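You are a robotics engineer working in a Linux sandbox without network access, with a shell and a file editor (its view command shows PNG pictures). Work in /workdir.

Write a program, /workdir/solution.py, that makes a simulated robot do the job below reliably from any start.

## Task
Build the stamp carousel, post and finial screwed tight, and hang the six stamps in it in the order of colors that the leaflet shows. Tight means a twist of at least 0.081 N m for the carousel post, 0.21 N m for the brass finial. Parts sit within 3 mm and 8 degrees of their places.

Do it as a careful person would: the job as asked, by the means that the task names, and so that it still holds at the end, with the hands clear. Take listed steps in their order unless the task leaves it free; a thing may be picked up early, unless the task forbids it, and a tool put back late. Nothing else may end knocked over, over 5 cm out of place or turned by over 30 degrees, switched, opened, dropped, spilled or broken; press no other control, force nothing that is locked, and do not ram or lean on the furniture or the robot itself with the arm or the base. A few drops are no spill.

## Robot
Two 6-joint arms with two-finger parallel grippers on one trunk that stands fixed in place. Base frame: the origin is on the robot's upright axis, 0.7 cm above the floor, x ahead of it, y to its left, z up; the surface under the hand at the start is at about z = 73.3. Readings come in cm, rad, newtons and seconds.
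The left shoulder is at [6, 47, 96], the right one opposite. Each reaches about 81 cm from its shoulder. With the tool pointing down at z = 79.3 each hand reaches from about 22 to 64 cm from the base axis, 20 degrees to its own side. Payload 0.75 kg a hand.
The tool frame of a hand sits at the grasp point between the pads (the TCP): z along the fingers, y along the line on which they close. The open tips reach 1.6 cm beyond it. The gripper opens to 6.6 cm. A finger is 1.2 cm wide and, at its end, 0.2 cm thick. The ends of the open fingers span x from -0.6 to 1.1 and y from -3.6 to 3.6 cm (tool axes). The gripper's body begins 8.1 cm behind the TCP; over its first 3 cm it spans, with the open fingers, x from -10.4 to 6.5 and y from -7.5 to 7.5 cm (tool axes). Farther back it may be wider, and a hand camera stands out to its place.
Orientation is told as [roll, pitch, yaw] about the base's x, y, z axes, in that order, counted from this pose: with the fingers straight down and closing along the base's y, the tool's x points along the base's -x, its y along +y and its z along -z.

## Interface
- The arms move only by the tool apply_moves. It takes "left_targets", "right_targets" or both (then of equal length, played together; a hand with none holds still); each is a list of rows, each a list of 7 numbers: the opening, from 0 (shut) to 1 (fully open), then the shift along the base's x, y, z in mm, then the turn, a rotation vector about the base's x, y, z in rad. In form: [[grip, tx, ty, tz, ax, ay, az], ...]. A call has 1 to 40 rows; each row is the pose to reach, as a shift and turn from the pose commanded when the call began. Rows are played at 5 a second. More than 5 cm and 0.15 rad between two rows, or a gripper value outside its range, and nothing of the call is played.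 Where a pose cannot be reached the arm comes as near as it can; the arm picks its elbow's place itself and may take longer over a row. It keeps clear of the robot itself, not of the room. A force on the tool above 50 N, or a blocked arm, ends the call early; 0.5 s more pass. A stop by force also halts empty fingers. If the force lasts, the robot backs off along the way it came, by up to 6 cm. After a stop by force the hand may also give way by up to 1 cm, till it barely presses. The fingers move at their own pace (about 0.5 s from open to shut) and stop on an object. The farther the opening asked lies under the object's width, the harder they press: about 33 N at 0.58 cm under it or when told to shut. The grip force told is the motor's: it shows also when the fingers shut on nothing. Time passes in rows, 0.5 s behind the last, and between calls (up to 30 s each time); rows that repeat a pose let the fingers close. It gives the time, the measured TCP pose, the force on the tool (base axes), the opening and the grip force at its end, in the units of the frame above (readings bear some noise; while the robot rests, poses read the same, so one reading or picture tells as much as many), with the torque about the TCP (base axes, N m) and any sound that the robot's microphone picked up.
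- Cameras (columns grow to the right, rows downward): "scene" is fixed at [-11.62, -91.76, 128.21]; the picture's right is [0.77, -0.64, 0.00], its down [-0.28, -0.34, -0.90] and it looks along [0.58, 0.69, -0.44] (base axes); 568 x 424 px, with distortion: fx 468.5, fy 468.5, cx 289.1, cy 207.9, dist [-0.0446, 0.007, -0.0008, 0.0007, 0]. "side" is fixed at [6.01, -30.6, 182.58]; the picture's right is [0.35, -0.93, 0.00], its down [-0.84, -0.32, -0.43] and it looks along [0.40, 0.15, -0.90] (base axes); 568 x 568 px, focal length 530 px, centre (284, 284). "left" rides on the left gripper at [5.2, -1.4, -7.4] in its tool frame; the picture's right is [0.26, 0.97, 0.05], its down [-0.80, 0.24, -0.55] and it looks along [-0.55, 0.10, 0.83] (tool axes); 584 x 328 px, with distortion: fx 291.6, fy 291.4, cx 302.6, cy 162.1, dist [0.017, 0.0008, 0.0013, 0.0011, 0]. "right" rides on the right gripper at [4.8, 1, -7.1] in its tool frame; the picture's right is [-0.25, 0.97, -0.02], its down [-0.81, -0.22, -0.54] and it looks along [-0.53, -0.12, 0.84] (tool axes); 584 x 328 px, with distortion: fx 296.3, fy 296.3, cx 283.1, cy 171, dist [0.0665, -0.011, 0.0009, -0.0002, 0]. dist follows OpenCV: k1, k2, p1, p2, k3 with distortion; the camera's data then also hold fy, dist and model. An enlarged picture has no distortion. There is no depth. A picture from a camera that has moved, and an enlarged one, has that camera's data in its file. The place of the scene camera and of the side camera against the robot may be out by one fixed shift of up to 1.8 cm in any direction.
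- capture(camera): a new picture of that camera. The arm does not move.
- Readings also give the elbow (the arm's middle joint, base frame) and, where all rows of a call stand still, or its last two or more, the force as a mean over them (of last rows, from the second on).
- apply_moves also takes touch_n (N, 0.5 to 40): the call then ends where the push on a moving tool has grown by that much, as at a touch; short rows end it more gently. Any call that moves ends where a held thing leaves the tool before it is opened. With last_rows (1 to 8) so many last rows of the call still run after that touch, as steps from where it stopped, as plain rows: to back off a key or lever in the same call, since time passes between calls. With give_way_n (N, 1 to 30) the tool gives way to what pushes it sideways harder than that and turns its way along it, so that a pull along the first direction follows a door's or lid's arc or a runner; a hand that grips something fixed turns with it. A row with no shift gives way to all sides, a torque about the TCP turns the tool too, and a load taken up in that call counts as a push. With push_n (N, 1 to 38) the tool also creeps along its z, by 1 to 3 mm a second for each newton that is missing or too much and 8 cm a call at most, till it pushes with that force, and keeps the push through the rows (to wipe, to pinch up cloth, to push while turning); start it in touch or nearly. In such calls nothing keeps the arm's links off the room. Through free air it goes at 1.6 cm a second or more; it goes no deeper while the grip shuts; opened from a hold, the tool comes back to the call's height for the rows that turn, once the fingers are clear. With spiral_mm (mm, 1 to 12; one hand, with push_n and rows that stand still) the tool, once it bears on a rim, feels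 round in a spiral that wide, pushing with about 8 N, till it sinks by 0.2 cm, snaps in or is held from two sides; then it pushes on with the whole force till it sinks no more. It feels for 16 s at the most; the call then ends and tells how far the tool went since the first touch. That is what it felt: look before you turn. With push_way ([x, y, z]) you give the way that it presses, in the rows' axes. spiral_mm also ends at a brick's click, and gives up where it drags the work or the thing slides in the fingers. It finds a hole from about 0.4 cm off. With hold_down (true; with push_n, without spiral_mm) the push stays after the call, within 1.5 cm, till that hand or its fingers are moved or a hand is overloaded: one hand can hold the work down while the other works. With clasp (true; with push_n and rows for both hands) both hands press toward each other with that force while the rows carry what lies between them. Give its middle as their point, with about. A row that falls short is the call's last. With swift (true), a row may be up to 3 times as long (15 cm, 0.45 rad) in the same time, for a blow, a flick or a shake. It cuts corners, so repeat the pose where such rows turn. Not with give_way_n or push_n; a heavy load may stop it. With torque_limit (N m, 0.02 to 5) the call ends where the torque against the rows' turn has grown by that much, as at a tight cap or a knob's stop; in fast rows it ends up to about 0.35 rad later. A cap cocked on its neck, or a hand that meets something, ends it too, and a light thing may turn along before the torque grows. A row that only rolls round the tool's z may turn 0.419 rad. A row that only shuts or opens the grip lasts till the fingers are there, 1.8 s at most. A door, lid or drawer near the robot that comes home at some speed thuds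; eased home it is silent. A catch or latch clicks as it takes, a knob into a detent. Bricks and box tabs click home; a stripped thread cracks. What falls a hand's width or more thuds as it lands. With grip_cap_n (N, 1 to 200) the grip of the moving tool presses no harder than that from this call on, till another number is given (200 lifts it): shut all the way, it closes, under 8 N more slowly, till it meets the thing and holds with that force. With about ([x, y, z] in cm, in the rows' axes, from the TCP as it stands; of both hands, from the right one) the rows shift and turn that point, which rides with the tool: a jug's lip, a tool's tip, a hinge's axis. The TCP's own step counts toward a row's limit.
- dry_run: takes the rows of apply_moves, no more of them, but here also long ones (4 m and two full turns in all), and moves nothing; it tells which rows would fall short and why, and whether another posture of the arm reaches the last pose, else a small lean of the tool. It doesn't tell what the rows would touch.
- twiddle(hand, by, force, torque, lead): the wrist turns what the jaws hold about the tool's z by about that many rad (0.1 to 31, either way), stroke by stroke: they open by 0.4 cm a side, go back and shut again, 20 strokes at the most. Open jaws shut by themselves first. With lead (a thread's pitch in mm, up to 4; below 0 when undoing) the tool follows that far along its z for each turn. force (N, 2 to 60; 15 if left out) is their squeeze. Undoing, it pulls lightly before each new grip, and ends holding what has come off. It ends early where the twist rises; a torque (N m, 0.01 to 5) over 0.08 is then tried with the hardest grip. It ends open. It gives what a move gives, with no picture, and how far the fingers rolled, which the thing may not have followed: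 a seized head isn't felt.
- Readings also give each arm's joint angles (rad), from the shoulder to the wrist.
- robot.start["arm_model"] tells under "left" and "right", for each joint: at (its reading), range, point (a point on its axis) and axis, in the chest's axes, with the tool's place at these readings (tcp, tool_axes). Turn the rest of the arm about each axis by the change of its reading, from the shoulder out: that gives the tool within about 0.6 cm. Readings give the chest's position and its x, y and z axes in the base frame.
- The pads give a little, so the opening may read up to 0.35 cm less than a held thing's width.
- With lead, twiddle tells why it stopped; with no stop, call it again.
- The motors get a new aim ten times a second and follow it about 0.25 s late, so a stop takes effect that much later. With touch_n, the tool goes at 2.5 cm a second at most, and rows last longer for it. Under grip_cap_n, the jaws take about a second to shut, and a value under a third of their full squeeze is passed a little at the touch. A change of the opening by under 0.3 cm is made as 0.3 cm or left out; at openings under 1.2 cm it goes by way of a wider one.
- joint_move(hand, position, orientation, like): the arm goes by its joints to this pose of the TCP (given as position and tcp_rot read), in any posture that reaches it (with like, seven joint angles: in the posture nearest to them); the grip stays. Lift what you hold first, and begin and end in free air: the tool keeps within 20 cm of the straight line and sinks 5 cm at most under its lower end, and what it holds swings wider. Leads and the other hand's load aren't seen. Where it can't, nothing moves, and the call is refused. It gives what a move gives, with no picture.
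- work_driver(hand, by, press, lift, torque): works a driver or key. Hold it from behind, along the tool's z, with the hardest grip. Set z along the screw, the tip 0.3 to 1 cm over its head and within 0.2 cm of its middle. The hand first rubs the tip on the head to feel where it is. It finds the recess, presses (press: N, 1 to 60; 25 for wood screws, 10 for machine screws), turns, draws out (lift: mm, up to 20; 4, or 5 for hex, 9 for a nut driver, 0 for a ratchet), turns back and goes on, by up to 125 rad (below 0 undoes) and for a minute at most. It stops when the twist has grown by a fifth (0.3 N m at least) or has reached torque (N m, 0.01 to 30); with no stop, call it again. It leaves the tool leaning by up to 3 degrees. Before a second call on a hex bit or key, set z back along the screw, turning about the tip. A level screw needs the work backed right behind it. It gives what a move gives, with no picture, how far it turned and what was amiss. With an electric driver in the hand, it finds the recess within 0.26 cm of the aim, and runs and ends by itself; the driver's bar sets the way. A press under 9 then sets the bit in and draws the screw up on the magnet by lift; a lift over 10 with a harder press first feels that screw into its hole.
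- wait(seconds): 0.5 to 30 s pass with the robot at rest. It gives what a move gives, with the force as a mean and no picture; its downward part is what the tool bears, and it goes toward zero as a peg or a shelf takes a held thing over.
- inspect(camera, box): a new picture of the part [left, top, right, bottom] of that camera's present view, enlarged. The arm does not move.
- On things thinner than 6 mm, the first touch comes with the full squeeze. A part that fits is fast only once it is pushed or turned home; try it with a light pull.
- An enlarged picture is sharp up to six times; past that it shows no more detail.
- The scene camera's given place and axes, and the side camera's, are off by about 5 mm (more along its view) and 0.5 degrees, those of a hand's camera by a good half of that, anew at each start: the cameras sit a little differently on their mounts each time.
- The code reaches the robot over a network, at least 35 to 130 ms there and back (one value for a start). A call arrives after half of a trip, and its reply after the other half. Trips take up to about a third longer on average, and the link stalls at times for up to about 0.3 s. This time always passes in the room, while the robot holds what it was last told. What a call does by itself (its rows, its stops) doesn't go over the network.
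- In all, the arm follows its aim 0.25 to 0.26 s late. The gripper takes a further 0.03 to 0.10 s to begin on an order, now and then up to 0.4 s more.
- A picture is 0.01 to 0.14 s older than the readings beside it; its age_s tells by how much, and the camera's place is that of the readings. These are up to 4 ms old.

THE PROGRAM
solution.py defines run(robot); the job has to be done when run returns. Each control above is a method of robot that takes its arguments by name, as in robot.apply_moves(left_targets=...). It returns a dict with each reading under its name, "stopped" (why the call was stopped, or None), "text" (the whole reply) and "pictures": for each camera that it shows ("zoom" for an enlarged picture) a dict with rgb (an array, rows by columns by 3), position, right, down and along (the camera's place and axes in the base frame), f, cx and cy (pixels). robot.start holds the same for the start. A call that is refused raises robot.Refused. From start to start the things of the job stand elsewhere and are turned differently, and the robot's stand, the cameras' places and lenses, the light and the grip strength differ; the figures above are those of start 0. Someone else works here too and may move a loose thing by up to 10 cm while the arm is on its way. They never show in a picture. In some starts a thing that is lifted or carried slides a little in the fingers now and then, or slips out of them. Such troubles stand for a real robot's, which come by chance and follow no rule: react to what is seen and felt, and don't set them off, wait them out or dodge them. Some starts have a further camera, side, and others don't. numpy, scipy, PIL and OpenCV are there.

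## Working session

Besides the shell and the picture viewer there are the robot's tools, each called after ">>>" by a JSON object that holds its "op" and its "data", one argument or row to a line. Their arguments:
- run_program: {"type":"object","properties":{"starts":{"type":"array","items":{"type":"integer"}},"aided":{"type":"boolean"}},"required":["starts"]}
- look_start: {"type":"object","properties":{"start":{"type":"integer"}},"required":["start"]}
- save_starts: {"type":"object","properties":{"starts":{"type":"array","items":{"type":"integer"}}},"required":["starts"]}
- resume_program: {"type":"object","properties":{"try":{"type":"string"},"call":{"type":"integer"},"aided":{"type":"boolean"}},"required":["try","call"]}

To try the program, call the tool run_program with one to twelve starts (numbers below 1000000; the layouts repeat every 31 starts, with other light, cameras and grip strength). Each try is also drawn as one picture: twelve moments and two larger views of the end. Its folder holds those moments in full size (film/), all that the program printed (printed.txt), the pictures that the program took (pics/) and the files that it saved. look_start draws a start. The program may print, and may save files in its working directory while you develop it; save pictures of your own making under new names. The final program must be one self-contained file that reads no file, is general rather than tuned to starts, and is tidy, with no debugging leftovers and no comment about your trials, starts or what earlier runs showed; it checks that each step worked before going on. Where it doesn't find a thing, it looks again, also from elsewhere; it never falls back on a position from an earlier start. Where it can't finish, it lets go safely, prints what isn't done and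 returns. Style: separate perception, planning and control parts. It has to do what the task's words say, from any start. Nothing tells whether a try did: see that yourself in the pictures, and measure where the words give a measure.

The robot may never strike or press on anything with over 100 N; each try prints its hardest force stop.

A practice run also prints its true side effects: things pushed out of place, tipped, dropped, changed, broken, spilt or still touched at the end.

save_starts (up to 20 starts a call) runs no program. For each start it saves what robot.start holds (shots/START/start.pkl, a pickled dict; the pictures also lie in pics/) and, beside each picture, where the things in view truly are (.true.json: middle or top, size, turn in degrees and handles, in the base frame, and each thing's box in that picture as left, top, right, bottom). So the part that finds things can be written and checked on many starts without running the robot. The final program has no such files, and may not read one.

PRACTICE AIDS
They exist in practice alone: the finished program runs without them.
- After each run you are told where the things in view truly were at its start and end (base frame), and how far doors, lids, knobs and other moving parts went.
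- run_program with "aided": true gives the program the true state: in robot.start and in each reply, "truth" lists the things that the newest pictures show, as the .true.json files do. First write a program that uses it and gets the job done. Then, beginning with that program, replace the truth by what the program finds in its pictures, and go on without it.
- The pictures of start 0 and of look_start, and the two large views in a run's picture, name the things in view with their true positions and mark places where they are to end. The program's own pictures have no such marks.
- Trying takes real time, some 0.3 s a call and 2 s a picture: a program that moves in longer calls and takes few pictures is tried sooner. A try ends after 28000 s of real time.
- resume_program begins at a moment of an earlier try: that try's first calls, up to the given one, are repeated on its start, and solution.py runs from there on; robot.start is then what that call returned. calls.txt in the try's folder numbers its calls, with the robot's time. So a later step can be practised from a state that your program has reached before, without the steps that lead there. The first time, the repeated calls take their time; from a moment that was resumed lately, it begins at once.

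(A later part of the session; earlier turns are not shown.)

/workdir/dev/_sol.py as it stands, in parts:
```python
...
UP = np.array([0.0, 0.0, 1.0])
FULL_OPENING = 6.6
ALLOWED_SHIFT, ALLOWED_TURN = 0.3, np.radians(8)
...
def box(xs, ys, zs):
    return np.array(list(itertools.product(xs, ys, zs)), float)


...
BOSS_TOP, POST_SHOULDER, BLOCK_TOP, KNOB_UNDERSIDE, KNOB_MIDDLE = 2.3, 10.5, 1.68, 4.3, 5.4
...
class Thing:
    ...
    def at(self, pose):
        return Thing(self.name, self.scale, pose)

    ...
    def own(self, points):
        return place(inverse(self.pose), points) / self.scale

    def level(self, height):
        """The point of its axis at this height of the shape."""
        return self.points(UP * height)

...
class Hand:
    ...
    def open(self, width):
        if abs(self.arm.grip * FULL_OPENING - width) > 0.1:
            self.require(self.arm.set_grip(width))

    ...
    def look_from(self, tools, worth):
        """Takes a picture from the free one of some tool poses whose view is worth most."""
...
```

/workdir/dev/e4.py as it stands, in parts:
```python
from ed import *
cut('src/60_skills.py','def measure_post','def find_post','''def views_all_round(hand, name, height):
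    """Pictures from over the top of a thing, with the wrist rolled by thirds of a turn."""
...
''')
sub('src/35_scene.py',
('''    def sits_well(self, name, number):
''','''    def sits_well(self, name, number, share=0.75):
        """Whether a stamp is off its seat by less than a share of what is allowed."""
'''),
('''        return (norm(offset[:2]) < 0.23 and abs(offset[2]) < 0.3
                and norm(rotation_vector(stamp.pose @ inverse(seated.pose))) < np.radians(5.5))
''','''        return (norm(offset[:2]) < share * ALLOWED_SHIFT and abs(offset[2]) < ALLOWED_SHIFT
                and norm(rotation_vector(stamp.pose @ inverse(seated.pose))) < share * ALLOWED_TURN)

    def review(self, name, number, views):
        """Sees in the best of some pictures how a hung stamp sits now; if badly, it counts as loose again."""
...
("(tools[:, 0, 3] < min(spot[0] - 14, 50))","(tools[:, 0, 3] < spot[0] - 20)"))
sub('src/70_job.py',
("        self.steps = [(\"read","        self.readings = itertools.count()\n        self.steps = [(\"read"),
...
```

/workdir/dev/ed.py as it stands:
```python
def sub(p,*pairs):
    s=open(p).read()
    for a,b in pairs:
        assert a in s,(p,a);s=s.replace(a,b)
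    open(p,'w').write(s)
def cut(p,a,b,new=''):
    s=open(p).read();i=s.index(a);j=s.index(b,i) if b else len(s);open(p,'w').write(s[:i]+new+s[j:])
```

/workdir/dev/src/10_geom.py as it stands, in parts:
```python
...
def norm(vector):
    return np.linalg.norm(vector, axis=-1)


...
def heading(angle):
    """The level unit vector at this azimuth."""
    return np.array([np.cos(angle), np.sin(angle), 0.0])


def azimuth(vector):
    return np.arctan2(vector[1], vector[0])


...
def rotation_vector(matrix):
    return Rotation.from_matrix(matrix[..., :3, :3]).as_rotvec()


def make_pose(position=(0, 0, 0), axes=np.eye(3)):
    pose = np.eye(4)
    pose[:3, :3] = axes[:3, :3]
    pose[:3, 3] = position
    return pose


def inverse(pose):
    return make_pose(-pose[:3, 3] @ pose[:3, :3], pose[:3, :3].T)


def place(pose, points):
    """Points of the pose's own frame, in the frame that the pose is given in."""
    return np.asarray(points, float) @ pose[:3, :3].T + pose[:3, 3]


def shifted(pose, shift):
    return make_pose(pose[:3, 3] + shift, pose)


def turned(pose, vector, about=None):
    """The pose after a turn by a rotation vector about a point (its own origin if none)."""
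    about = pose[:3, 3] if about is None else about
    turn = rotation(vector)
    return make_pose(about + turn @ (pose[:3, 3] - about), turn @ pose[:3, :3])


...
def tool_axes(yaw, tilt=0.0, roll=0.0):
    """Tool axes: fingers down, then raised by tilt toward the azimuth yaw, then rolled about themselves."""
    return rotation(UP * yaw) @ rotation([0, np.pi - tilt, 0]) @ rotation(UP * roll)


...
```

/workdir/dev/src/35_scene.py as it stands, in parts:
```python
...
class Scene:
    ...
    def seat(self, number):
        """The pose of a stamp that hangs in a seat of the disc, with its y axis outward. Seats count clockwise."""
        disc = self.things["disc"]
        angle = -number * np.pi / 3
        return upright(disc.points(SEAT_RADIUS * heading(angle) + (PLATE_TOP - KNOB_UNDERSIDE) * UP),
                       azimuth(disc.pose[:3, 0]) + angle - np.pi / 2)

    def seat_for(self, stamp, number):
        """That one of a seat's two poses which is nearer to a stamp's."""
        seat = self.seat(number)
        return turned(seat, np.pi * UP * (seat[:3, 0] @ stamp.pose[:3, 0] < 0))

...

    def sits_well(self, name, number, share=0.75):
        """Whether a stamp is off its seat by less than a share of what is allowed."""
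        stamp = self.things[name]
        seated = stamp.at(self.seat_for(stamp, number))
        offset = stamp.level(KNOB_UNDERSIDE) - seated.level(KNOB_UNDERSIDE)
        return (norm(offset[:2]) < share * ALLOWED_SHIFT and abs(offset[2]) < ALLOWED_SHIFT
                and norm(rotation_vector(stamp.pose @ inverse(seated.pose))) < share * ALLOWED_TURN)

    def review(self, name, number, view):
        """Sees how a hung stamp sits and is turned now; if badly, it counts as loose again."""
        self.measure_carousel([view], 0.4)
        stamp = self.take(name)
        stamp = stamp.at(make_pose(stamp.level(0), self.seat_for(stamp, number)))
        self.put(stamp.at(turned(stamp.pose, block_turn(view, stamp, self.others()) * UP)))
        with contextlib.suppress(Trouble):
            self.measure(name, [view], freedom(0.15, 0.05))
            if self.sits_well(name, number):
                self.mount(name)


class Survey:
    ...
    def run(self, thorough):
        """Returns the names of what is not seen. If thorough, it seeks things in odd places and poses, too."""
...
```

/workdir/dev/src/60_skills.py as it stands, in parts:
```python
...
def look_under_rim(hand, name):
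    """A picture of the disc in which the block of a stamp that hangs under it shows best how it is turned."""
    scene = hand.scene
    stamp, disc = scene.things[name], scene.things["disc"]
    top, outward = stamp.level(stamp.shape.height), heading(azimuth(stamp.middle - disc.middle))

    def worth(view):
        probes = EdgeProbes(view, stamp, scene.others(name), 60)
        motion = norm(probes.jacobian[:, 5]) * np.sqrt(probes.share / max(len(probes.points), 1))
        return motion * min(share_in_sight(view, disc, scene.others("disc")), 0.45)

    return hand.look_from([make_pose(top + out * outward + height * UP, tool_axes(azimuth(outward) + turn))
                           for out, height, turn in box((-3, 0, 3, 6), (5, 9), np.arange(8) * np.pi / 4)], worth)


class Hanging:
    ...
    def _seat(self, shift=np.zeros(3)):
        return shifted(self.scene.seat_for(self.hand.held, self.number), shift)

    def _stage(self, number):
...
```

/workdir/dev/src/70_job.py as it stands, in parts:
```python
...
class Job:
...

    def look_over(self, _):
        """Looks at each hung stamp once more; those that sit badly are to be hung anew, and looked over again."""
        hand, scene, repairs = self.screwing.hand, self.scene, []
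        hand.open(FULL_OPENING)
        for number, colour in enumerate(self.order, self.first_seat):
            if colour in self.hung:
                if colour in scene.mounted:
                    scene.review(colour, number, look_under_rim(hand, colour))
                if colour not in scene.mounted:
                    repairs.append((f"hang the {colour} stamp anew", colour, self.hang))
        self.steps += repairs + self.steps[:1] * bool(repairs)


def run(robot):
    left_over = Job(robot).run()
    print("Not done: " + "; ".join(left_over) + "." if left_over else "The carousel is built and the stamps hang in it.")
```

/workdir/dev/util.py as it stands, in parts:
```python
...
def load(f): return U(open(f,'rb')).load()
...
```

```bash
cd /workdir/dev && python3 - <<'E'
from ed import *
cut('src/35_scene.py','    def sits_well(self','    def review(self','''    def sits_well(self, name, number):
        """Whether a stamp is well within what is allowed; most so outward, where the slot does not hold it."""
        stamp = self.things[name]
        seated = stamp.at(self.seat_for(stamp, number))
        offset = (stamp.level(KNOB_UNDERSIDE) - seated.level(KNOB_UNDERSIDE)) @ self.seat(number)[:3, :3]
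        return (norm(offset[:2]) < 0.75 * ALLOWED_SHIFT and offset[1] < 0.48 * ALLOWED_SHIFT
                and abs(offset[2]) < ALLOWED_SHIFT
                and norm(rotation_vector(stamp.pose @ inverse(seated.pose))) < 0.75 * ALLOWED_TURN)

''')
sub('src/60_skills.py',('''    return hand.look_from([make_pose(top + out * outward + height * UP, tool_axes(azimuth(outward) + turn))
                           for out, height, turn in box((-3, 0, 3, 6), (5, 9), np.arange(8) * np.pi / 4)], worth)
''','''    tools = [make_pose(top + out * outward + height * UP, tool_axes(azimuth(outward) + turn))
             for out, height, turn in box((-3, 0, 3, 6), (5, 9), np.arange(8) * np.pi / 4)]
    reaching = 0.3 * heading(azimuth(top - hand.arm.kinematics.shoulder) - np.pi / 2)
    hand.open(FULL_OPENING)
    return hand.look_from(tools + [turned(tool, reaching) for tool in tools], worth)
'''),
('''        return shifted(self.scene.seat_for(self.hand.held, self.number), shift)
''','''        """The load's pose at a shift from its seat, with a slight bias away from the slot."""
        inward = -self.scene.seat(self.number)[:3, 1]
        return shifted(self.scene.seat_for(self.hand.held, self.number), shift + 0.04 * inward)
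'''))
cut('src/70_job.py','    def look_over(self, _):','def run(robot):','''    def look_over(self, _):
        """Looks at each hung stamp once more; those that sit badly are to be hung anew, and looked over again."""
        scene = self.scene
        for number, colour in enumerate(self.order, self.first_seat):
            if colour in scene.mounted:
                eye = place(scene.seat(number), [0, 8, 0])
                hand = min(self.hands.values(), key=lambda own: norm(own.arm.kinematics.shoulder - eye))
                scene.review(colour, number, look_under_rim(hand, colour))
        upset = [colour for colour in self.order if colour in self.hung and colour not in scene.mounted]
        if upset:
            self.steps += [(f"hang the {colour} stamp anew", colour, self.hang) for colour in upset] + self.steps[:1]


''')
E
sed -n 46,50p src/10_geom.py; cat > t32.py <<'E'
import json,glob,numpy as np,collections
R=collections.defaultdict(dict)
for f in glob.glob('/workdir/shots/*/pics/*.true.json'):
    J=json.load(open(f));J=J if isinstance(J,list) else J.get('things',J.get('truth'))
    for t in J: R[t['name'].split()[-1] if 'office' in t['name'] else t['name']][(int(f.split('/')[3]),t['name'][:3])]=t
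for n,D in R.items():
    P=np.array([t['centre'] for t in D.values()]);K=list(D)
    print(n,len(D),'x',P[:,0].min(),K[P[:,0].argmin()][0],P[:,0].max(),K[P[:,0].argmax()][0],'y',P[:,1].min(),K[P[:,1].argmin()][0],P[:,1].max(),K[P[:,1].argmax()][0],'tilts',dict(collections.Counter(int(round(t.get('tilt',0)/5)*5) for t in D.values())))
E
python3 t32.py; ./build.sh h_log.py h2.py
```

```text
def place(pose, points):
    """Points of the pose's own frame, in the frame that the pose is given in."""
    return np.asarray(points, float) @ pose[:3, :3].T + pose[:3, 3]


carousel foot 56 x 39.4 22 53.1 17 y -23.3 26 4.0 77 tilts {0: 56}
stamp holder disc 56 x 33.2 83 67.0 23 y -59.5 26 -18.7 80 tilts {0: 51, 5: 5}
stamp 336 x 19.5 29 69.1 9 y -2.7 67 45.3 80 tilts {0: 309, 85: 27}
carousel post 56 x 27.3 8 50.0 23 y -43.5 62 -20.7 77 tilts {0: 56}
brass finial 56 x 27.8 22 69.6 23 y -55.8 68 -22.1 23 tilts {0: 54, 5: 1, 30: 1}
stamp board 54 x 36.3 62 56.6 23 y 12.7 5 36.0 80 tilts {0: 54}
carousel board 41 x 36.7 8 58.6 23 y -51.5 0 -29.9 30 tilts {0: 41}
carousel leaflet 33 x 63.5 29 78.1 18 y -19.3 67 10.9 18 tilts {0: 33}
2652 /workdir/solution.py
```

>>> {"op": "run_program", "data": {
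  "starts": [31,39,40,41,42,43,44,46,47,48,77,80],
  "aided": true
}}

```text
start 31: the program ran to its end; ended at 1286 s after 886 calls; force stops 0; side effects: none; picture: runs/045_start31/film.png
truly, at the start (base frame, cm): carousel foot middle [41.5, -10.5, 74.8], turned -56.0 degrees; stamp holder disc middle [53.6, -54.1, 74.7], turned -151.0 degrees; red office stamp middle [44.9, 0.1, 74.4], turned 150.0 degrees; yellow office stamp middle [51.8, 17.3, 74.4], turned 91.0 degrees; green office stamp middle [54.3, 22.8, 76.6], turned -153.0 degrees; blue office stamp middle [53.2, 29.7, 76.6], turned 101.0 degrees; white office stamp middle [41.7, 15.1, 77.2], turned 178.0 degrees; black office stamp middle [31.6, 7.0, 77.2], turned 109.0 degrees; carousel post middle [37.3, -43.5, 80.2], turned -133.0 degrees; brass finial middle [28.4, -44.3, 74.2], turned 45.0 degrees; stamp board middle [36.3, 14.5, 73.6], turned -79.0 degrees; carousel leaflet middle [65.5, -14.5, 86.5], turned -87.0 degrees; carousel board middle [46.8, -51.5, 74.0], turned -94.0 degrees
truly, at the end (base frame, cm): carousel foot middle [30.4, -9.7, 74.8], turned -67.0 degrees; stamp holder disc middle [30.4, -9.7, 86.9], turned -101.0 degrees; red office stamp middle [29.4, -14.8, 85.5], turned -9.0 degrees; yellow office stamp middle [34.3, -13.1, 85.5], turned 49.0 degrees; green office stamp middle [35.2, -7.9, 85.5], turned 110.0 degrees; blue office stamp middle [31.3, -4.6, 85.5], turned -10.0 degrees; white office stamp middle [26.4, -6.3, 85.5], turned -130.0 degrees; black office stamp middle [25.4, -11.5, 85.5], turned -70.0 degrees; carousel post middle [30.4, -9.7, 82.1], turned 53.0 degrees; brass finial middle [30.4, -9.7, 88.7], turned -9.0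 degrees; carousel board middle [46.8, -51.5, 74.0], turned -94.0 degrees
left: [] worst mm/yaw/tilt [1.7 2.  0. ] order [1 1 1 1 1]

start 39: the program ran to its end; ended at 3123 s after 2005 calls; force stops 0; side effects: sc green on the floor; picture: runs/045_start39/film.png
truly, at the start (base frame, cm): carousel foot middle [45.3, -6.8, 76.1], turned -94.0 degrees; stamp holder disc middle [51.8, -37.4, 75.7], turned 89.0 degrees; red office stamp middle [57.2, 28.2, 77.8], turned 97.0 degrees; yellow office stamp middle [31.9, 20.9, 77.8], turned -167.0 degrees; green office stamp middle [42.4, 41.0, 77.8], turned 79.0 degrees; blue office stamp middle [42.7, 25.3, 78.3], turned -116.0 degrees; white office stamp middle [44.8, 8.7, 77.8], turned -37.0 degrees; black office stamp middle [51.0, 21.2, 78.3], turned 168.0 degrees; carousel post middle [27.3, -28.6, 81.1], turned -97.0 degrees; brass finial middle [37.2, -29.2, 76.1], turned 49.0 degrees; stamp board middle [45.0, 27.2, 74.9], turned -93.0 degrees; carousel board middle [36.7, -37.4, 75.3], turned -92.0 degrees
truly, at the end (base frame, cm): carousel foot middle [32.3, -1.5, 76.1], turned -60.0 degrees; stamp holder disc middle [32.3, -1.6, 87.3], turned -166.0 degrees; red office stamp middle [35.6, -5.1, 86.0], turned 43.0 degrees; yellow office stamp middle [37.0, -0.4, 86.0], turned 105.0 degrees; green office stamp middle [-0.3, 24.5, 4.9], turned 156.0 degrees; blue office stamp middle [33.7, 3.1, 86.0], turned 163.0 degrees; white office stamp middle [28.9, 2.0, 86.0], turned 43.0 degrees; black office stamp middle [30.9, -6.2, 86.0], turned 163.0 degrees; carousel post middle [32.3, -1.5, 82.8], turned -116.0 degrees; brass finial middle [32.3, -1.5, 89.0], turned 50.0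 degrees; carousel board middle [36.7, -37.4, 75.3], turned -92.0 degrees; stamp board middle [45.0, 27.2, 74.9], turned -93.0 degrees
Trouble the red stamp does not sit well
Trouble the disc is not where it was seen
Trouble the right arm stopped: right hand out of reach, approached as far as the arm can
Trouble the right arm stopped: right hand out of reach, approached as far as the arm can
Trouble the black stamp is not where it was seen
Trouble not found: the black stamp
Trouble the black stamp is not where it was seen
Trouble not found: the black stamp
Trouble the black stamp is not where it was seen
left: ['hang the black stamp'] worst mm/yaw/tilt [369.7  68.  112. ] order [1 2 5 1 2]

start 40: the program ran to its end; ended at 1236 s after 888 calls; force stops 0; side effects: none; picture: runs/045_start40/film.png
truly, at the start (base frame, cm): carousel foot middle [39.7, -8.7, 76.1], turned -50.0 degrees; stamp holder disc middle [51.0, -30.6, 75.8], turned 33.0 degrees; white office stamp middle [42.4, 11.7, 78.0], turned -162.0 degrees; yellow office stamp middle [53.4, 14.5, 78.6], turned 19.0 degrees; green office stamp middle [34.2, 13.1, 78.0], turned -145.0 degrees; blue office stamp middle [37.7, 21.6, 78.0], turned 118.0 degrees; red office stamp middle [69.0, 27.8, 75.7], turned 136.0 degrees; black office stamp middle [60.3, 25.5, 78.6], turned 113.0 degrees; carousel post middle [38.2, -35.3, 81.9], turned 62.0 degrees; brass finial middle [48.2, -48.1, 76.1], turned 104.0 degrees; carousel board middle [43.2, -45.7, 75.2], turned -96.0 degrees; carousel leaflet middle [74.4, -17.9, 87.7], turned -97.0 degrees
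truly, at the end (base frame, cm): carousel foot middle [39.2, -9.5, 76.1], turned -61.0 degrees; stamp holder disc middle [39.2, -9.6, 89.1], turned 21.0 degrees; white office stamp middle [38.4, -15.1, 87.5], turned 171.0 degrees; yellow office stamp middle [43.6, -13.1, 87.5], turned 50.0 degrees; green office stamp middle [44.4, -7.5, 87.5], turned -69.0 degrees; blue office stamp middle [40.0, -4.1, 87.5], turned 172.0 degrees; red office stamp middle [34.8, -6.0, 87.5], turned 53.0 degrees; black office stamp middle [34.0, -11.6, 87.5], turned 111.0 degrees; carousel post middle [39.2, -9.5, 83.9], turned -175.0 degrees; brass finial middle [39.2, -9.5, 91.0], turned 43.0 degrees; carousel board middle [43.2, -45.7, 75.2], turned -96.0 degrees
left: [] worst mm/yaw/tilt [1.5 2.  0. ] order [1 1 1 1 1]

start 41: the program ran to its end; ended at 1458 s after 1095 calls; force stops 0; side effects: none; picture: runs/045_start41/film.png
truly, at the start (base frame, cm): carousel foot middle [48.2, -6.3, 76.0], turned -5.0 degrees; stamp holder disc middle [43.6, -39.7, 75.8], turned 85.0 degrees; white office stamp middle [43.5, 9.0, 75.6], turned 14.0 degrees; yellow office stamp middle [39.0, 15.1, 78.2], turned -120.0 degrees; green office stamp middle [61.6, 29.5, 77.6], turned -120.0 degrees; blue office stamp middle [62.1, 37.6, 77.6], turned -173.0 degrees; red office stamp middle [31.5, 26.1, 77.6], turned -7.0 degrees; black office stamp middle [62.0, 18.1, 77.6], turned -95.0 degrees; carousel post middle [35.4, -25.0, 80.9], turned 125.0 degrees; brass finial middle [61.1, -32.4, 75.4], turned 68.0 degrees; carousel board middle [45.1, -32.4, 75.2], turned -90.0 degrees
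truly, at the end (base frame, cm): carousel foot middle [36.5, -6.6, 76.0], turned -16.0 degrees; stamp holder disc middle [36.5, -6.6, 87.1], turned 108.0 degrees; white office stamp middle [33.4, -10.2, 85.8], turned -42.0 degrees; yellow office stamp middle [38.0, -11.1, 85.8], turned -161.0 degrees; green office stamp middle [41.2, -7.5, 85.8], turned -102.0 degrees; blue office stamp middle [39.6, -3.0, 85.8], turned 139.0 degrees; red office stamp middle [35.0, -2.1, 85.8], turned -162.0 degrees; black office stamp middle [31.9, -5.7, 85.8], turned -103.0 degrees; carousel post middle [36.5, -6.6, 82.6], turned -19.0 degrees; brass finial middle [36.5, -6.6, 88.7], turned 87.0 degrees; carousel board middle [45.1, -32.4, 75.2], turned -90.0 degrees; stamp board middle [47.1, 24.7, 74.8], turned -87.0 degrees
Trouble the foot is not where it was seen
left: [] worst mm/yaw/tilt [1.2 1.  0. ] order [1 1 1 1 1]

start 42: the program ran to its end; ended at 1709 s after 1291 calls; force stops 0; side effects: none; picture: runs/045_start42/film.png
truly, at the start (base frame, cm): carousel foot middle [52.4, -10.7, 75.3], turned 10.0 degrees; stamp holder disc middle [58.9, -28.1, 75.1], turned 19.0 degrees; red office stamp middle [47.2, 36.5, 77.0], turned -25.0 degrees; yellow office stamp middle [33.6, 13.9, 77.0], turned 124.0 degrees; green office stamp middle [63.3, 15.7, 77.0], turned 73.0 degrees; blue office stamp middle [42.4, 6.8, 74.9], turned 17.0 degrees; white office stamp middle [62.7, 32.5, 77.0], turned 178.0 degrees; black office stamp middle [32.9, 25.6, 77.0], turned 61.0 degrees; carousel post middle [47.4, -26.7, 80.4], turned -142.0 degrees; brass finial middle [45.1, -52.0, 74.7], turned 77.0 degrees; stamp board middle [48.3, 22.3, 74.1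], turned -86.0 degrees
truly, at the end (base frame, cm): carousel foot middle [36.8, -9.1, 75.3], turned -68.0 degrees; stamp holder disc middle [36.8, -9.1, 86.7], turned -13.0 degrees; red office stamp middle [33.4, -12.7, 85.3], turned -44.0 degrees; yellow office stamp middle [38.2, -13.9, 85.3], turned -162.0 degrees; green office stamp middle [41.5, -10.3, 85.3], turned 76.0 degrees; blue office stamp middle [40.1, -5.6, 85.3], turned 138.0 degrees; white office stamp middle [35.4, -4.4, 85.3], turned -163.0 degrees; black office stamp middle [32.0, -8.0, 85.3], turned -104.0 degrees; carousel post middle [36.8, -9.1, 82.1], turned -136.0 degrees; brass finial middle [36.8, -9.1, 88.3], turned -72.0 degrees; carousel board middle [55.3, -35.4, 74.5], turned -81.0 degrees; stamp board middle [48.3, 22.3, 74.1], turned -86.0 degrees
Trouble the post is not in the fingers
left: [] worst mm/yaw/tilt [1.6 1.  0. ] order [1 1 1 1 1]

start 43: the program ran to its end; ended at 1356 s after 1002 calls; force stops 0; side effects: none; picture: runs/045_start43/film.png
truly, at the start (base frame, cm): carousel foot middle [42.3, -21.0, 76.1], turned 20.0 degrees; stamp holder disc middle [53.0, -41.9, 76.0], turned 160.0 degrees; red office stamp middle [43.0, 29.9, 77.8], turned -155.0 degrees; yellow office stamp middle [50.9, 12.0, 78.4], turned 138.0 degrees; green office stamp middle [31.2, 11.7, 77.8], turned -30.0 degrees; blue office stamp middle [60.2, 16.1, 77.8], turned -87.0 degrees; white office stamp middle [59.5, 7.3, 77.8], turned -39.0 degrees; black office stamp middle [31.4, 3.0, 77.8], turned 112.0 degrees; carousel post middle [40.2, -38.8, 81.1], turned -49.0 degrees; brass finial middle [44.0, -53.2, 76.1], turned -47.0 degrees; stamp board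 middle [46.2, 14.9, 75.0], turned -94.0 degrees; carousel board middle [45.2, -46.7, 75.4], turned -95.0 degrees
truly, at the end (base frame, cm): carousel foot middle [37.5, -9.0, 76.1], turned -33.0 degrees; stamp holder disc middle [37.4, -9.0, 87.3], turned -165.0 degrees; red office stamp middle [36.2, -13.7, 86.0], turned 167.0 degrees; yellow office stamp middle [40.8, -12.4, 86.0], turned -136.0 degrees; green office stamp middle [42.1, -7.7, 86.0], turned -78.0 degrees; blue office stamp middle [38.7, -4.4, 86.0], turned 166.0 degrees; white office stamp middle [34.1, -5.6, 86.0], turned -136.0 degrees; black office stamp middle [32.8, -10.2, 86.0], turned 105.0 degrees; carousel post middle [37.5, -9.0, 82.8], turned 119.0 degrees; brass finial middle [37.5, -9.0, 88.9], turned -173.0 degrees; carousel board middle [45.1, -46.7, 75.4], turned -95.0 degrees
left: [] worst mm/yaw/tilt [1.1 3.  0. ] order [1 1 1 1 1]

start 44: the program ran to its end; ended at 1262 s after 900 calls; force stops 0; side effects: none; picture: runs/045_start44/film.png
truly, at the start (base frame, cm): carousel foot middle [51.8, -6.4, 76.4], turned 20.0 degrees; stamp holder disc middle [55.0, -34.1, 76.2], turned -84.0 degrees; red office stamp middle [34.1, 27.8, 78.1], turned -74.0 degrees; yellow office stamp middle [58.7, 16.4, 78.7], turned 84.0 degrees; green office stamp middle [33.2, 18.7, 78.1], turned -82.0 degrees; blue office stamp middle [53.8, 28.6, 78.7], turned -121.0 degrees; white office stamp middle [34.8, 5.2, 78.1], turned -57.0 degrees; black office stamp middle [61.4, 32.2, 78.1], turned -8.0 degrees; carousel post middle [35.3, -34.9, 81.5], turned -180.0 degrees; brass finial middle [39.1, -49.3, 76.4], turned 122.0 degrees; carousel board middle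 [45.8, -40.5, 75.6], turned -76.0 degrees; stamp board middle [51.3, 17.0, 75.2], turned -94.0 degrees; carousel leaflet middle [76.1, -4.3, 88.1], turned -93.0 degrees
truly, at the end (base frame, cm): carousel foot middle [36.8, -9.9, 76.4], turned -21.0 degrees; stamp holder disc middle [36.7, -9.9, 87.9], turned -78.0 degrees; red office stamp middle [33.1, -13.2, 86.5], turned 133.0 degrees; yellow office stamp middle [37.7, -14.7, 86.5], turned 11.0 degrees; green office stamp middle [41.4, -11.4, 86.5], turned -108.0 degrees; blue office stamp middle [40.4, -6.6, 86.5], turned 131.0 degrees; white office stamp middle [35.7, -5.1, 86.5], turned 13.0 degrees; black office stamp middle [32.0, -8.4, 86.5], turned -108.0 degrees; carousel post middle [36.8, -9.9, 83.3], turned 26.0 degrees; brass finial middle [36.8, -9.9, 89.6], turned -130.0 degrees; carousel board middle [45.8, -40.5, 75.6], turned -76.0 degrees
left: [] worst mm/yaw/tilt [0.7 1.  0. ] order [1 1 1 1 1]

start 46: the program ran to its end; ended at 1458 s after 1001 calls; force stops 1, the hardest at 50 N; side effects: none; picture: runs/045_start46/film.png
truly, at the start (base frame, cm): carousel foot middle [41.4, 4.0, 74.9], turned 153.0 degrees; stamp holder disc middle [49.9, -42.7, 74.8], turned -33.0 degrees; white office stamp middle [52.6, 33.2, 77.2], turned 150.0 degrees; yellow office stamp middle [34.0, 13.2, 74.6], turned -156.0 degrees; green office stamp middle [25.3, 31.3, 76.7], turned 81.0 degrees; blue office stamp middle [46.5, 40.2, 77.2], turned -165.0 degrees; red office stamp middle [42.6, 29.1, 77.2], turned 33.0 degrees; black office stamp middle [26.2, 24.0, 76.7], turned 53.0 degrees; carousel post middle [37.6, -20.7, 80.2], turned -83.0 degrees; brass finial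 middle [38.7, -27.5, 75.0], turned 155.0 degrees; stamp board middle [42.6, 30.3, 73.7], turned -85.0 degrees; carousel leaflet middle [70.0, -6.2, 86.7], turned -86.0 degrees; carousel board middle [44.2, -31.7, 74.2], turned -109.0 degrees
truly, at the end (base frame, cm): carousel foot middle [34.5, -5.5, 74.9], turned 134.0 degrees; stamp holder disc middle [34.6, -5.5, 86.6], turned -4.0 degrees; white office stamp middle [31.8, -9.6, 85.2], turned 147.0 degrees; yellow office stamp middle [36.7, -10.0, 85.2], turned -154.0 degrees; green office stamp middle [39.5, -5.8, 85.2], turned 86.0 degrees; blue office stamp middle [37.3, -1.3, 85.2], turned 146.0 degrees; red office stamp middle [32.3, -1.0, 85.2], turned 26.0 degrees; black office stamp middle [29.6, -5.1, 85.2], turned -94.0 degrees; carousel post middle [34.5, -5.5, 81.9], turned -32.0 degrees; brass finial middle [34.5, -5.5, 88.3], turned -152.0 degrees; stamp board middle [42.6, 30.3, 73.7], turned -85.0 degrees; carousel board middle [44.3, -31.7, 74.2], turned -108.0 degrees
Trouble the right arm stopped: stopped in row 1 (right hand): the force on the tool passed its limit at 50 N (the readings are from after the stop); the commanded pose is now the measured one
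left: [] worst mm/yaw/tilt [1.1 1.  0. ] order [1 1 1 1 1]

start 47: the program ran to its end; ended at 1158 s after 820 calls; force stops 0; side effects: none; picture: runs/045_start47/film.png
truly, at the start (base frame, cm): carousel foot middle [45.4, -11.0, 75.3], turned -33.0 degrees; stamp holder disc middle [49.0, -49.9, 75.1], turned 123.0 degrees; white office stamp middle [41.0, 33.6, 77.6], turned -18.0 degrees; yellow office stamp middle [44.9, 36.1, 77.6], turned -38.0 degrees; green office stamp middle [30.8, 30.4, 77.6], turned -8.0 degrees; blue office stamp middle [57.6, 14.9, 77.0], turned -140.0 degrees; red office stamp middle [41.1, 15.8, 77.6], turned -77.0 degrees; black office stamp middle [57.9, 26.2, 77.0], turned 114.0 degrees; carousel post middle [44.3, -32.7, 80.6], turned -82.0 degrees; brass finial middle [28.2, -44.7, 74.7], turned -61.0 degrees; stamp board middle [40.2, 26.7, 74.0], turned -86.0 degrees
truly, at the end (base frame, cm): carousel foot middle [33.9, -7.8, 75.3], turned -51.0 degrees; stamp holder disc middle [33.9, -7.8, 87.1], turned 164.0 degrees; white office stamp middle [30.2, -11.3, 85.7], turned 134.0 degrees; yellow office stamp middle [35.1, -12.7, 85.7], turned -166.0 degrees; green office stamp middle [38.8, -9.2, 85.7], turned -104.0 degrees; blue office stamp middle [37.6, -4.2, 85.7], turned 134.0 degrees; red office stamp middle [32.6, -2.8, 85.7], turned -166.0 degrees; black office stamp middle [29.0, -6.4, 85.7], turned 74.0 degrees; carousel post middle [33.9, -7.8, 82.4], turned 133.0 degrees; brass finial middle [33.9, -7.8, 88.9], turned 55.0 degrees; carousel board middle [48.8, -43.2, 74.5], turned -104.0 degrees; stamp board middle [40.2, 26.7, 74.0], turned -86.0 degrees
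left: [] worst mm/yaw/tilt [1.1 2.  0. ] order [1 1 1 1 1]

start 48: the program ran to its end; ended at 1184 s after 826 calls; force stops 0; side effects: none; picture: runs/045_start48/film.png
truly, at the start (base frame, cm): carousel foot middle [53.1, -2.6, 76.2], turned -114.0 degrees; stamp holder disc middle [55.1, -37.7, 76.1], turned 120.0 degrees; red office stamp middle [53.5, 24.6, 78.6], turned 112.0 degrees; yellow office stamp middle [55.0, 18.3, 78.6], turned 117.0 degrees; green office stamp middle [32.7, 38.6, 78.0], turned -155.0 degrees; blue office stamp middle [30.3, 29.5, 78.0], turned -169.0 degrees; white office stamp middle [32.1, 16.6, 78.0], turned -175.0 degrees; black office stamp middle [44.7, 29.3, 78.6], turned -99.0 degrees; carousel post middle [36.6, -27.5, 81.5], turned -119.0 degrees; brass finial middle [45.9, -36.1, 76.3], turned -118.0 degrees; stamp board middle [45.8, 25.4, 75.0], turned -87.0 degrees; carousel board middle [44.9, -37.1, 75.5], turned -85.0 degrees; carousel leaflet middle [73.5, 0.5, 88.0], turned -80.0 degrees
truly, at the end (base frame, cm): carousel foot middle [36.4, -7.4, 76.2], turned -123.0 degrees; stamp holder disc middle [36.4, -7.5, 88.0], turned 134.0 degrees; red office stamp middle [35.0, -12.3, 86.6], turned 164.0 degrees; yellow office stamp middle [39.9, -11.1, 86.6], turned -137.0 degrees; green office stamp middle [41.3, -6.2, 86.6], turned -76.0 degrees; blue office stamp middle [37.8, -2.6, 86.6], turned -15.0 degrees; white office stamp middle [32.9, -3.8, 86.6], turned -136.0 degrees; black office stamp middle [31.5, -8.6, 86.6], turned -76.0 degrees; carousel post middle [36.4, -7.4, 83.3], turned 75.0 degrees; brass finial middle [36.4, -7.4, 89.7], turned 18.0 degrees; carousel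 board middle [44.9, -37.1, 75.5], turned -85.0 degrees; stamp board middle [45.8, 25.4, 75.0], turned -87.0 degrees
left: [] worst mm/yaw/tilt [1.2 1.  0. ] order [1 1 1 1 1]

start 77: the program ran to its end; ended at 1148 s after 785 calls; force stops 0; side effects: none; picture: runs/045_start77/film.png
truly, at the start (base frame, cm): carousel foot middle [41.4, 4.0, 74.9], turned 153.0 degrees; stamp holder disc middle [49.9, -42.7, 74.8], turned -33.0 degrees; white office stamp middle [52.6, 33.2, 77.2], turned 150.0 degrees; yellow office stamp middle [34.1, 13.3, 74.6], turned -153.0 degrees; green office stamp middle [25.3, 31.3, 76.7], turned 81.0 degrees; blue office stamp middle [46.5, 40.2, 77.2], turned -165.0 degrees; red office stamp middle [42.6, 29.1, 77.2], turned 33.0 degrees; black office stamp middle [26.2, 24.0, 76.7], turned 53.0 degrees; carousel post middle [37.6, -20.7, 80.2], turned -83.0 degrees; brass finial middle [38.7, -27.5, 75.0], turned 155.0 degrees; stamp board middle [42.6, 30.3, 73.7], turned -85.0 degrees; carousel leaflet middle [70.0, -6.2, 86.7], turned -86.0 degrees; carousel board middle [44.2, -31.7, 74.2], turned -109.0 degrees
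truly, at the end (base frame, cm): carousel foot middle [33.6, -5.9, 74.9], turned 145.0 degrees; stamp holder disc middle [33.6, -6.0, 86.6], turned 23.0 degrees; white office stamp middle [33.0, -11.0, 85.2], turned 173.0 degrees; yellow office stamp middle [37.6, -9.0, 85.2], turned -127.0 degrees; green office stamp middle [38.2, -4.0, 85.2], turned 113.0 degrees; blue office stamp middle [34.3, -1.0, 85.2], turned 173.0 degrees; red office stamp middle [29.7, -3.0, 85.2], turned 53.0 degrees; black office stamp middle [29.0, -7.9, 85.2], turned -68.0 degrees; carousel post middle [33.6, -5.9, 81.9], turned 73.0 degrees; brass finial middle [33.6, -5.9, 88.3], turned -142.0 degrees; carousel board middle [44.2, -31.7, 74.2], turned -109.0 degrees; stamp board middle [42.6, 30.3, 73.7], turned -85.0 degrees
left: [] worst mm/yaw/tilt [1.1 1.  0. ] order [1 1 1 1 1]

start 80: the program ran to its end; ended at 1662 s after 1196 calls; force stops 0; side effects: none; picture: runs/045_start80/film.png
truly, at the start (base frame, cm): carousel foot middle [39.6, 2.3, 76.2], turned 152.0 degrees; stamp holder disc middle [49.4, -18.7, 76.1], turned 122.0 degrees; white office stamp middle [52.8, 31.8, 78.5], turned -4.0 degrees; yellow office stamp middle [45.7, 45.3, 78.5], turned 36.0 degrees; green office stamp middle [33.3, 44.2, 78.5], turned -87.0 degrees; blue office stamp middle [34.5, 33.1, 78.5], turned -142.0 degrees; red office stamp middle [58.9, 40.8, 77.9], turned -82.0 degrees; black office stamp middle [60.8, 22.9, 77.9], turned 159.0 degrees; carousel post middle [37.5, -32.5, 81.4], turned -4.0 degrees; brass finial middle [47.7, -43.4, 76.2], turned 142.0 degrees; stamp board middle [44.1, 36.0, 75.0], turned -93.0 degrees
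truly, at the end (base frame, cm): carousel foot middle [36.0, -6.0, 76.2], turned 49.0 degrees; stamp holder disc middle [36.0, -6.0, 87.8], turned 57.0 degrees; white office stamp middle [33.2, -10.1, 86.4], turned -33.0 degrees; yellow office stamp middle [38.2, -10.4, 86.4], turned 25.0 degrees; green office stamp middle [40.9, -6.2, 86.4], turned -94.0 degrees; blue office stamp middle [38.7, -1.8, 86.4], turned -36.0 degrees; red office stamp middle [33.8, -1.5, 86.4], turned -153.0 degrees; black office stamp middle [31.1, -5.6, 86.4], turned 86.0 degrees; carousel post middle [36.0, -6.0, 83.1], turned 154.0 degrees; brass finial middle [36.0, -6.0, 89.5], turned -88.0 degrees; stamp board middle [44.1, 36.0, 75.0], turned -93.0 degrees; carousel board middle [50.6, -32.2, 75.4], turned -41.0 degrees
Trouble the foot is not where it was seen
Trouble the blue stamp does not sit well
Trouble the blue stamp does not sit well
left: [] worst mm/yaw/tilt [1.6 3.  0. ] order [1 1 1 1 1]
```

```bash
cd /workdir/dev && grep "TROUBLE\|STEP\|SURVEY\|HOP\|SITS\|reply" ../runs/045_start39/log.txt | sed 's/  */ /g' | cut -c1-170 | head -60
```

```text
[1] STEP read the leaflet cpu 0
[70] STEP get the foot into reach cpu 8
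[140] SURVEY missing [] table 74.8 s 0.9224030882353418 
[167] STEP screw the post tight cpu 30
[167] HOP post right tilt 0 cost 0.5 [32.44 -5.41 77.64] True
[321] STEP put the disc on cpu 31
[321] HOP disc right tilt 11 cost 0.5 [32.43 -5.45 86.63] True
[349] STEP screw the finial tight cpu 32
[349] HOP finial right tilt 0 cost 0.6 [32.57 -5.32 88.73] True
[588] STEP hang the green stamp cpu 34
[588] HOP green left tilt 22 cost 3.0 [36.63 -6.03 83.13] True
[625] SITS False [-0.2 1.5 -0.9] [-0.1 -0.3 0.5] TRUE tan -0.2 rad 1.0 dz -1.3 yaw 0 tilt 0
[628] SITS True [ 0. 1.3 -1.3] [-0.1 -0.3 0.5] TRUE tan -0.2 rad 1.0 dz -1.3 yaw 0 tilt 0
[629] STEP hang the yellow stamp cpu 36
[629] HOP yellow left tilt 33 cost 3.5 [ 34.32 -10.23 83.08] True
[666] SITS True [ 0.3 0.1 -0.9] [-0.2 0. -0.1] TRUE tan 0.6 rad -0.5 dz -1.3 yaw -0 tilt 0
[667] STEP hang the red stamp cpu 37
[667] HOP red left tilt 33 cost 3.2 [ 29.56 -10.27 83.05] True
[704] SITS False [-0.7 1.9 -0.9] [-0.4 -0.1 -0.1] TRUE tan 0.7 rad 0.4 dz -1.3 yaw 1 tilt 0
[707] SITS False [-1.1 2. -1.5] [-0.4 -0.1 0. ] TRUE tan 0.7 rad 0.4 dz -1.3 yaw 1 tilt 0
[707] TROUBLE the red stamp does not sit well
[780] SURVEY missing ['red'] table 74.9 s 0.9224030882353418 
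[848] SURVEY missing [] table 74.9 s 0.9224030882353418 
[848] HOP red right tilt 11 cost 1.4 [27.04 -6.23 83.06] True
[867] TROUBLE the disc is not where it was seen
[874] reply apply_moves {} {'heard': 'thud'}
[946] SURVEY missing [] table 74.9 s 0.9224030882353418 
[946] HOP red left tilt 22 cost 1.7 [37.43 -0.75 83.04] True
[992] SITS True [-0.2 1. -1.4] [ 0. -0.1 -0.1] TRUE tan -0.4 rad 1.7 dz -1.3 yaw -18 tilt 0
[993] STEP hang the black stamp cpu 167
[993] HOP black right tilt 22 cost 3.9 [35.16 -5.01 83.05] True
[1000] reply apply_moves {} {'right hand out of reach, approached as far as the arm can': "row 2 (row 2: the arm would meet the robot's body; short by 0.8 cm and 0.0 rad)
[1000] TROUBLE the right arm stopped: right hand out of reach, approached as far as the arm can
[1075] SURVEY missing ['black'] table 74.8 s 0.9224030882353418 
[1143] SURVEY missing [] table 74.8 s 0.9224030882353418 
[1143] HOP black right tilt 33 cost 5.6 [35.21 -4.98 83.03] True
[1149] reply apply_moves {} {'right hand out of reach, approached as far as the arm can': "row 4 (row 4: the arm would meet the robot's body; short by 0.9 cm and 0.0 rad)
[1149] TROUBLE the right arm stopped: right hand out of reach, approached as far as the arm can
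[1223] SURVEY missing [] table 74.8 s 0.9224030882353418 
[1223] HOP black right tilt 22 cost 5.9 [35.2 -4.98 83.03] True
[1227] TROUBLE the black stamp is not where it was seen
[1299] SURVEY missing ['black'] table 74.8 s 0.9224030882353418 
[1367] SURVEY missing ['black'] table 74.8 s 0.9224030882353418 
[1435] SURVEY missing ['black'] table 74.8 s 0.9224030882353418 
[1435] TROUBLE not found: the black stamp
[1505] SURVEY missing [] table 74.8 s 0.9224030882353418 
[1505] TROUBLE there is no way to take the black stamp to its place
[1533] HOP black left tilt 56 cost 9.1 [50.8 33. 75.44] False
[1538] TROUBLE the black stamp is not where it was seen
[1611] SURVEY missing ['black'] table 74.8 s 0.9224030882353418 
[1679] SURVEY missing ['black'] table 74.8 s 0.9224030882353418 
[1747] SURVEY missing ['black'] table 74.8 s 0.9224030882353418 
[1747] TROUBLE not found: the black stamp
[1817] SURVEY missing [] table 74.8 s 0.9224030882353418 
[1817] HOP black left tilt 0 cost 2.4 [27.8 -2.63 83.01] True
[1821] TROUBLE the black stamp is not where it was seen
[1822] STEP hang the white stamp cpu 720
[1822] HOP white left tilt 11 cost 0.9 [29.08 1.99 83.01] True
[1868] SITS True [-0.2 1. 0.1] [ 0.1 0. -0.4] TRUE tan 0.4 rad 0.9 dz -1.3 yaw 0 tilt 0
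[1869] STEP hang the blue stamp cpu 722
```

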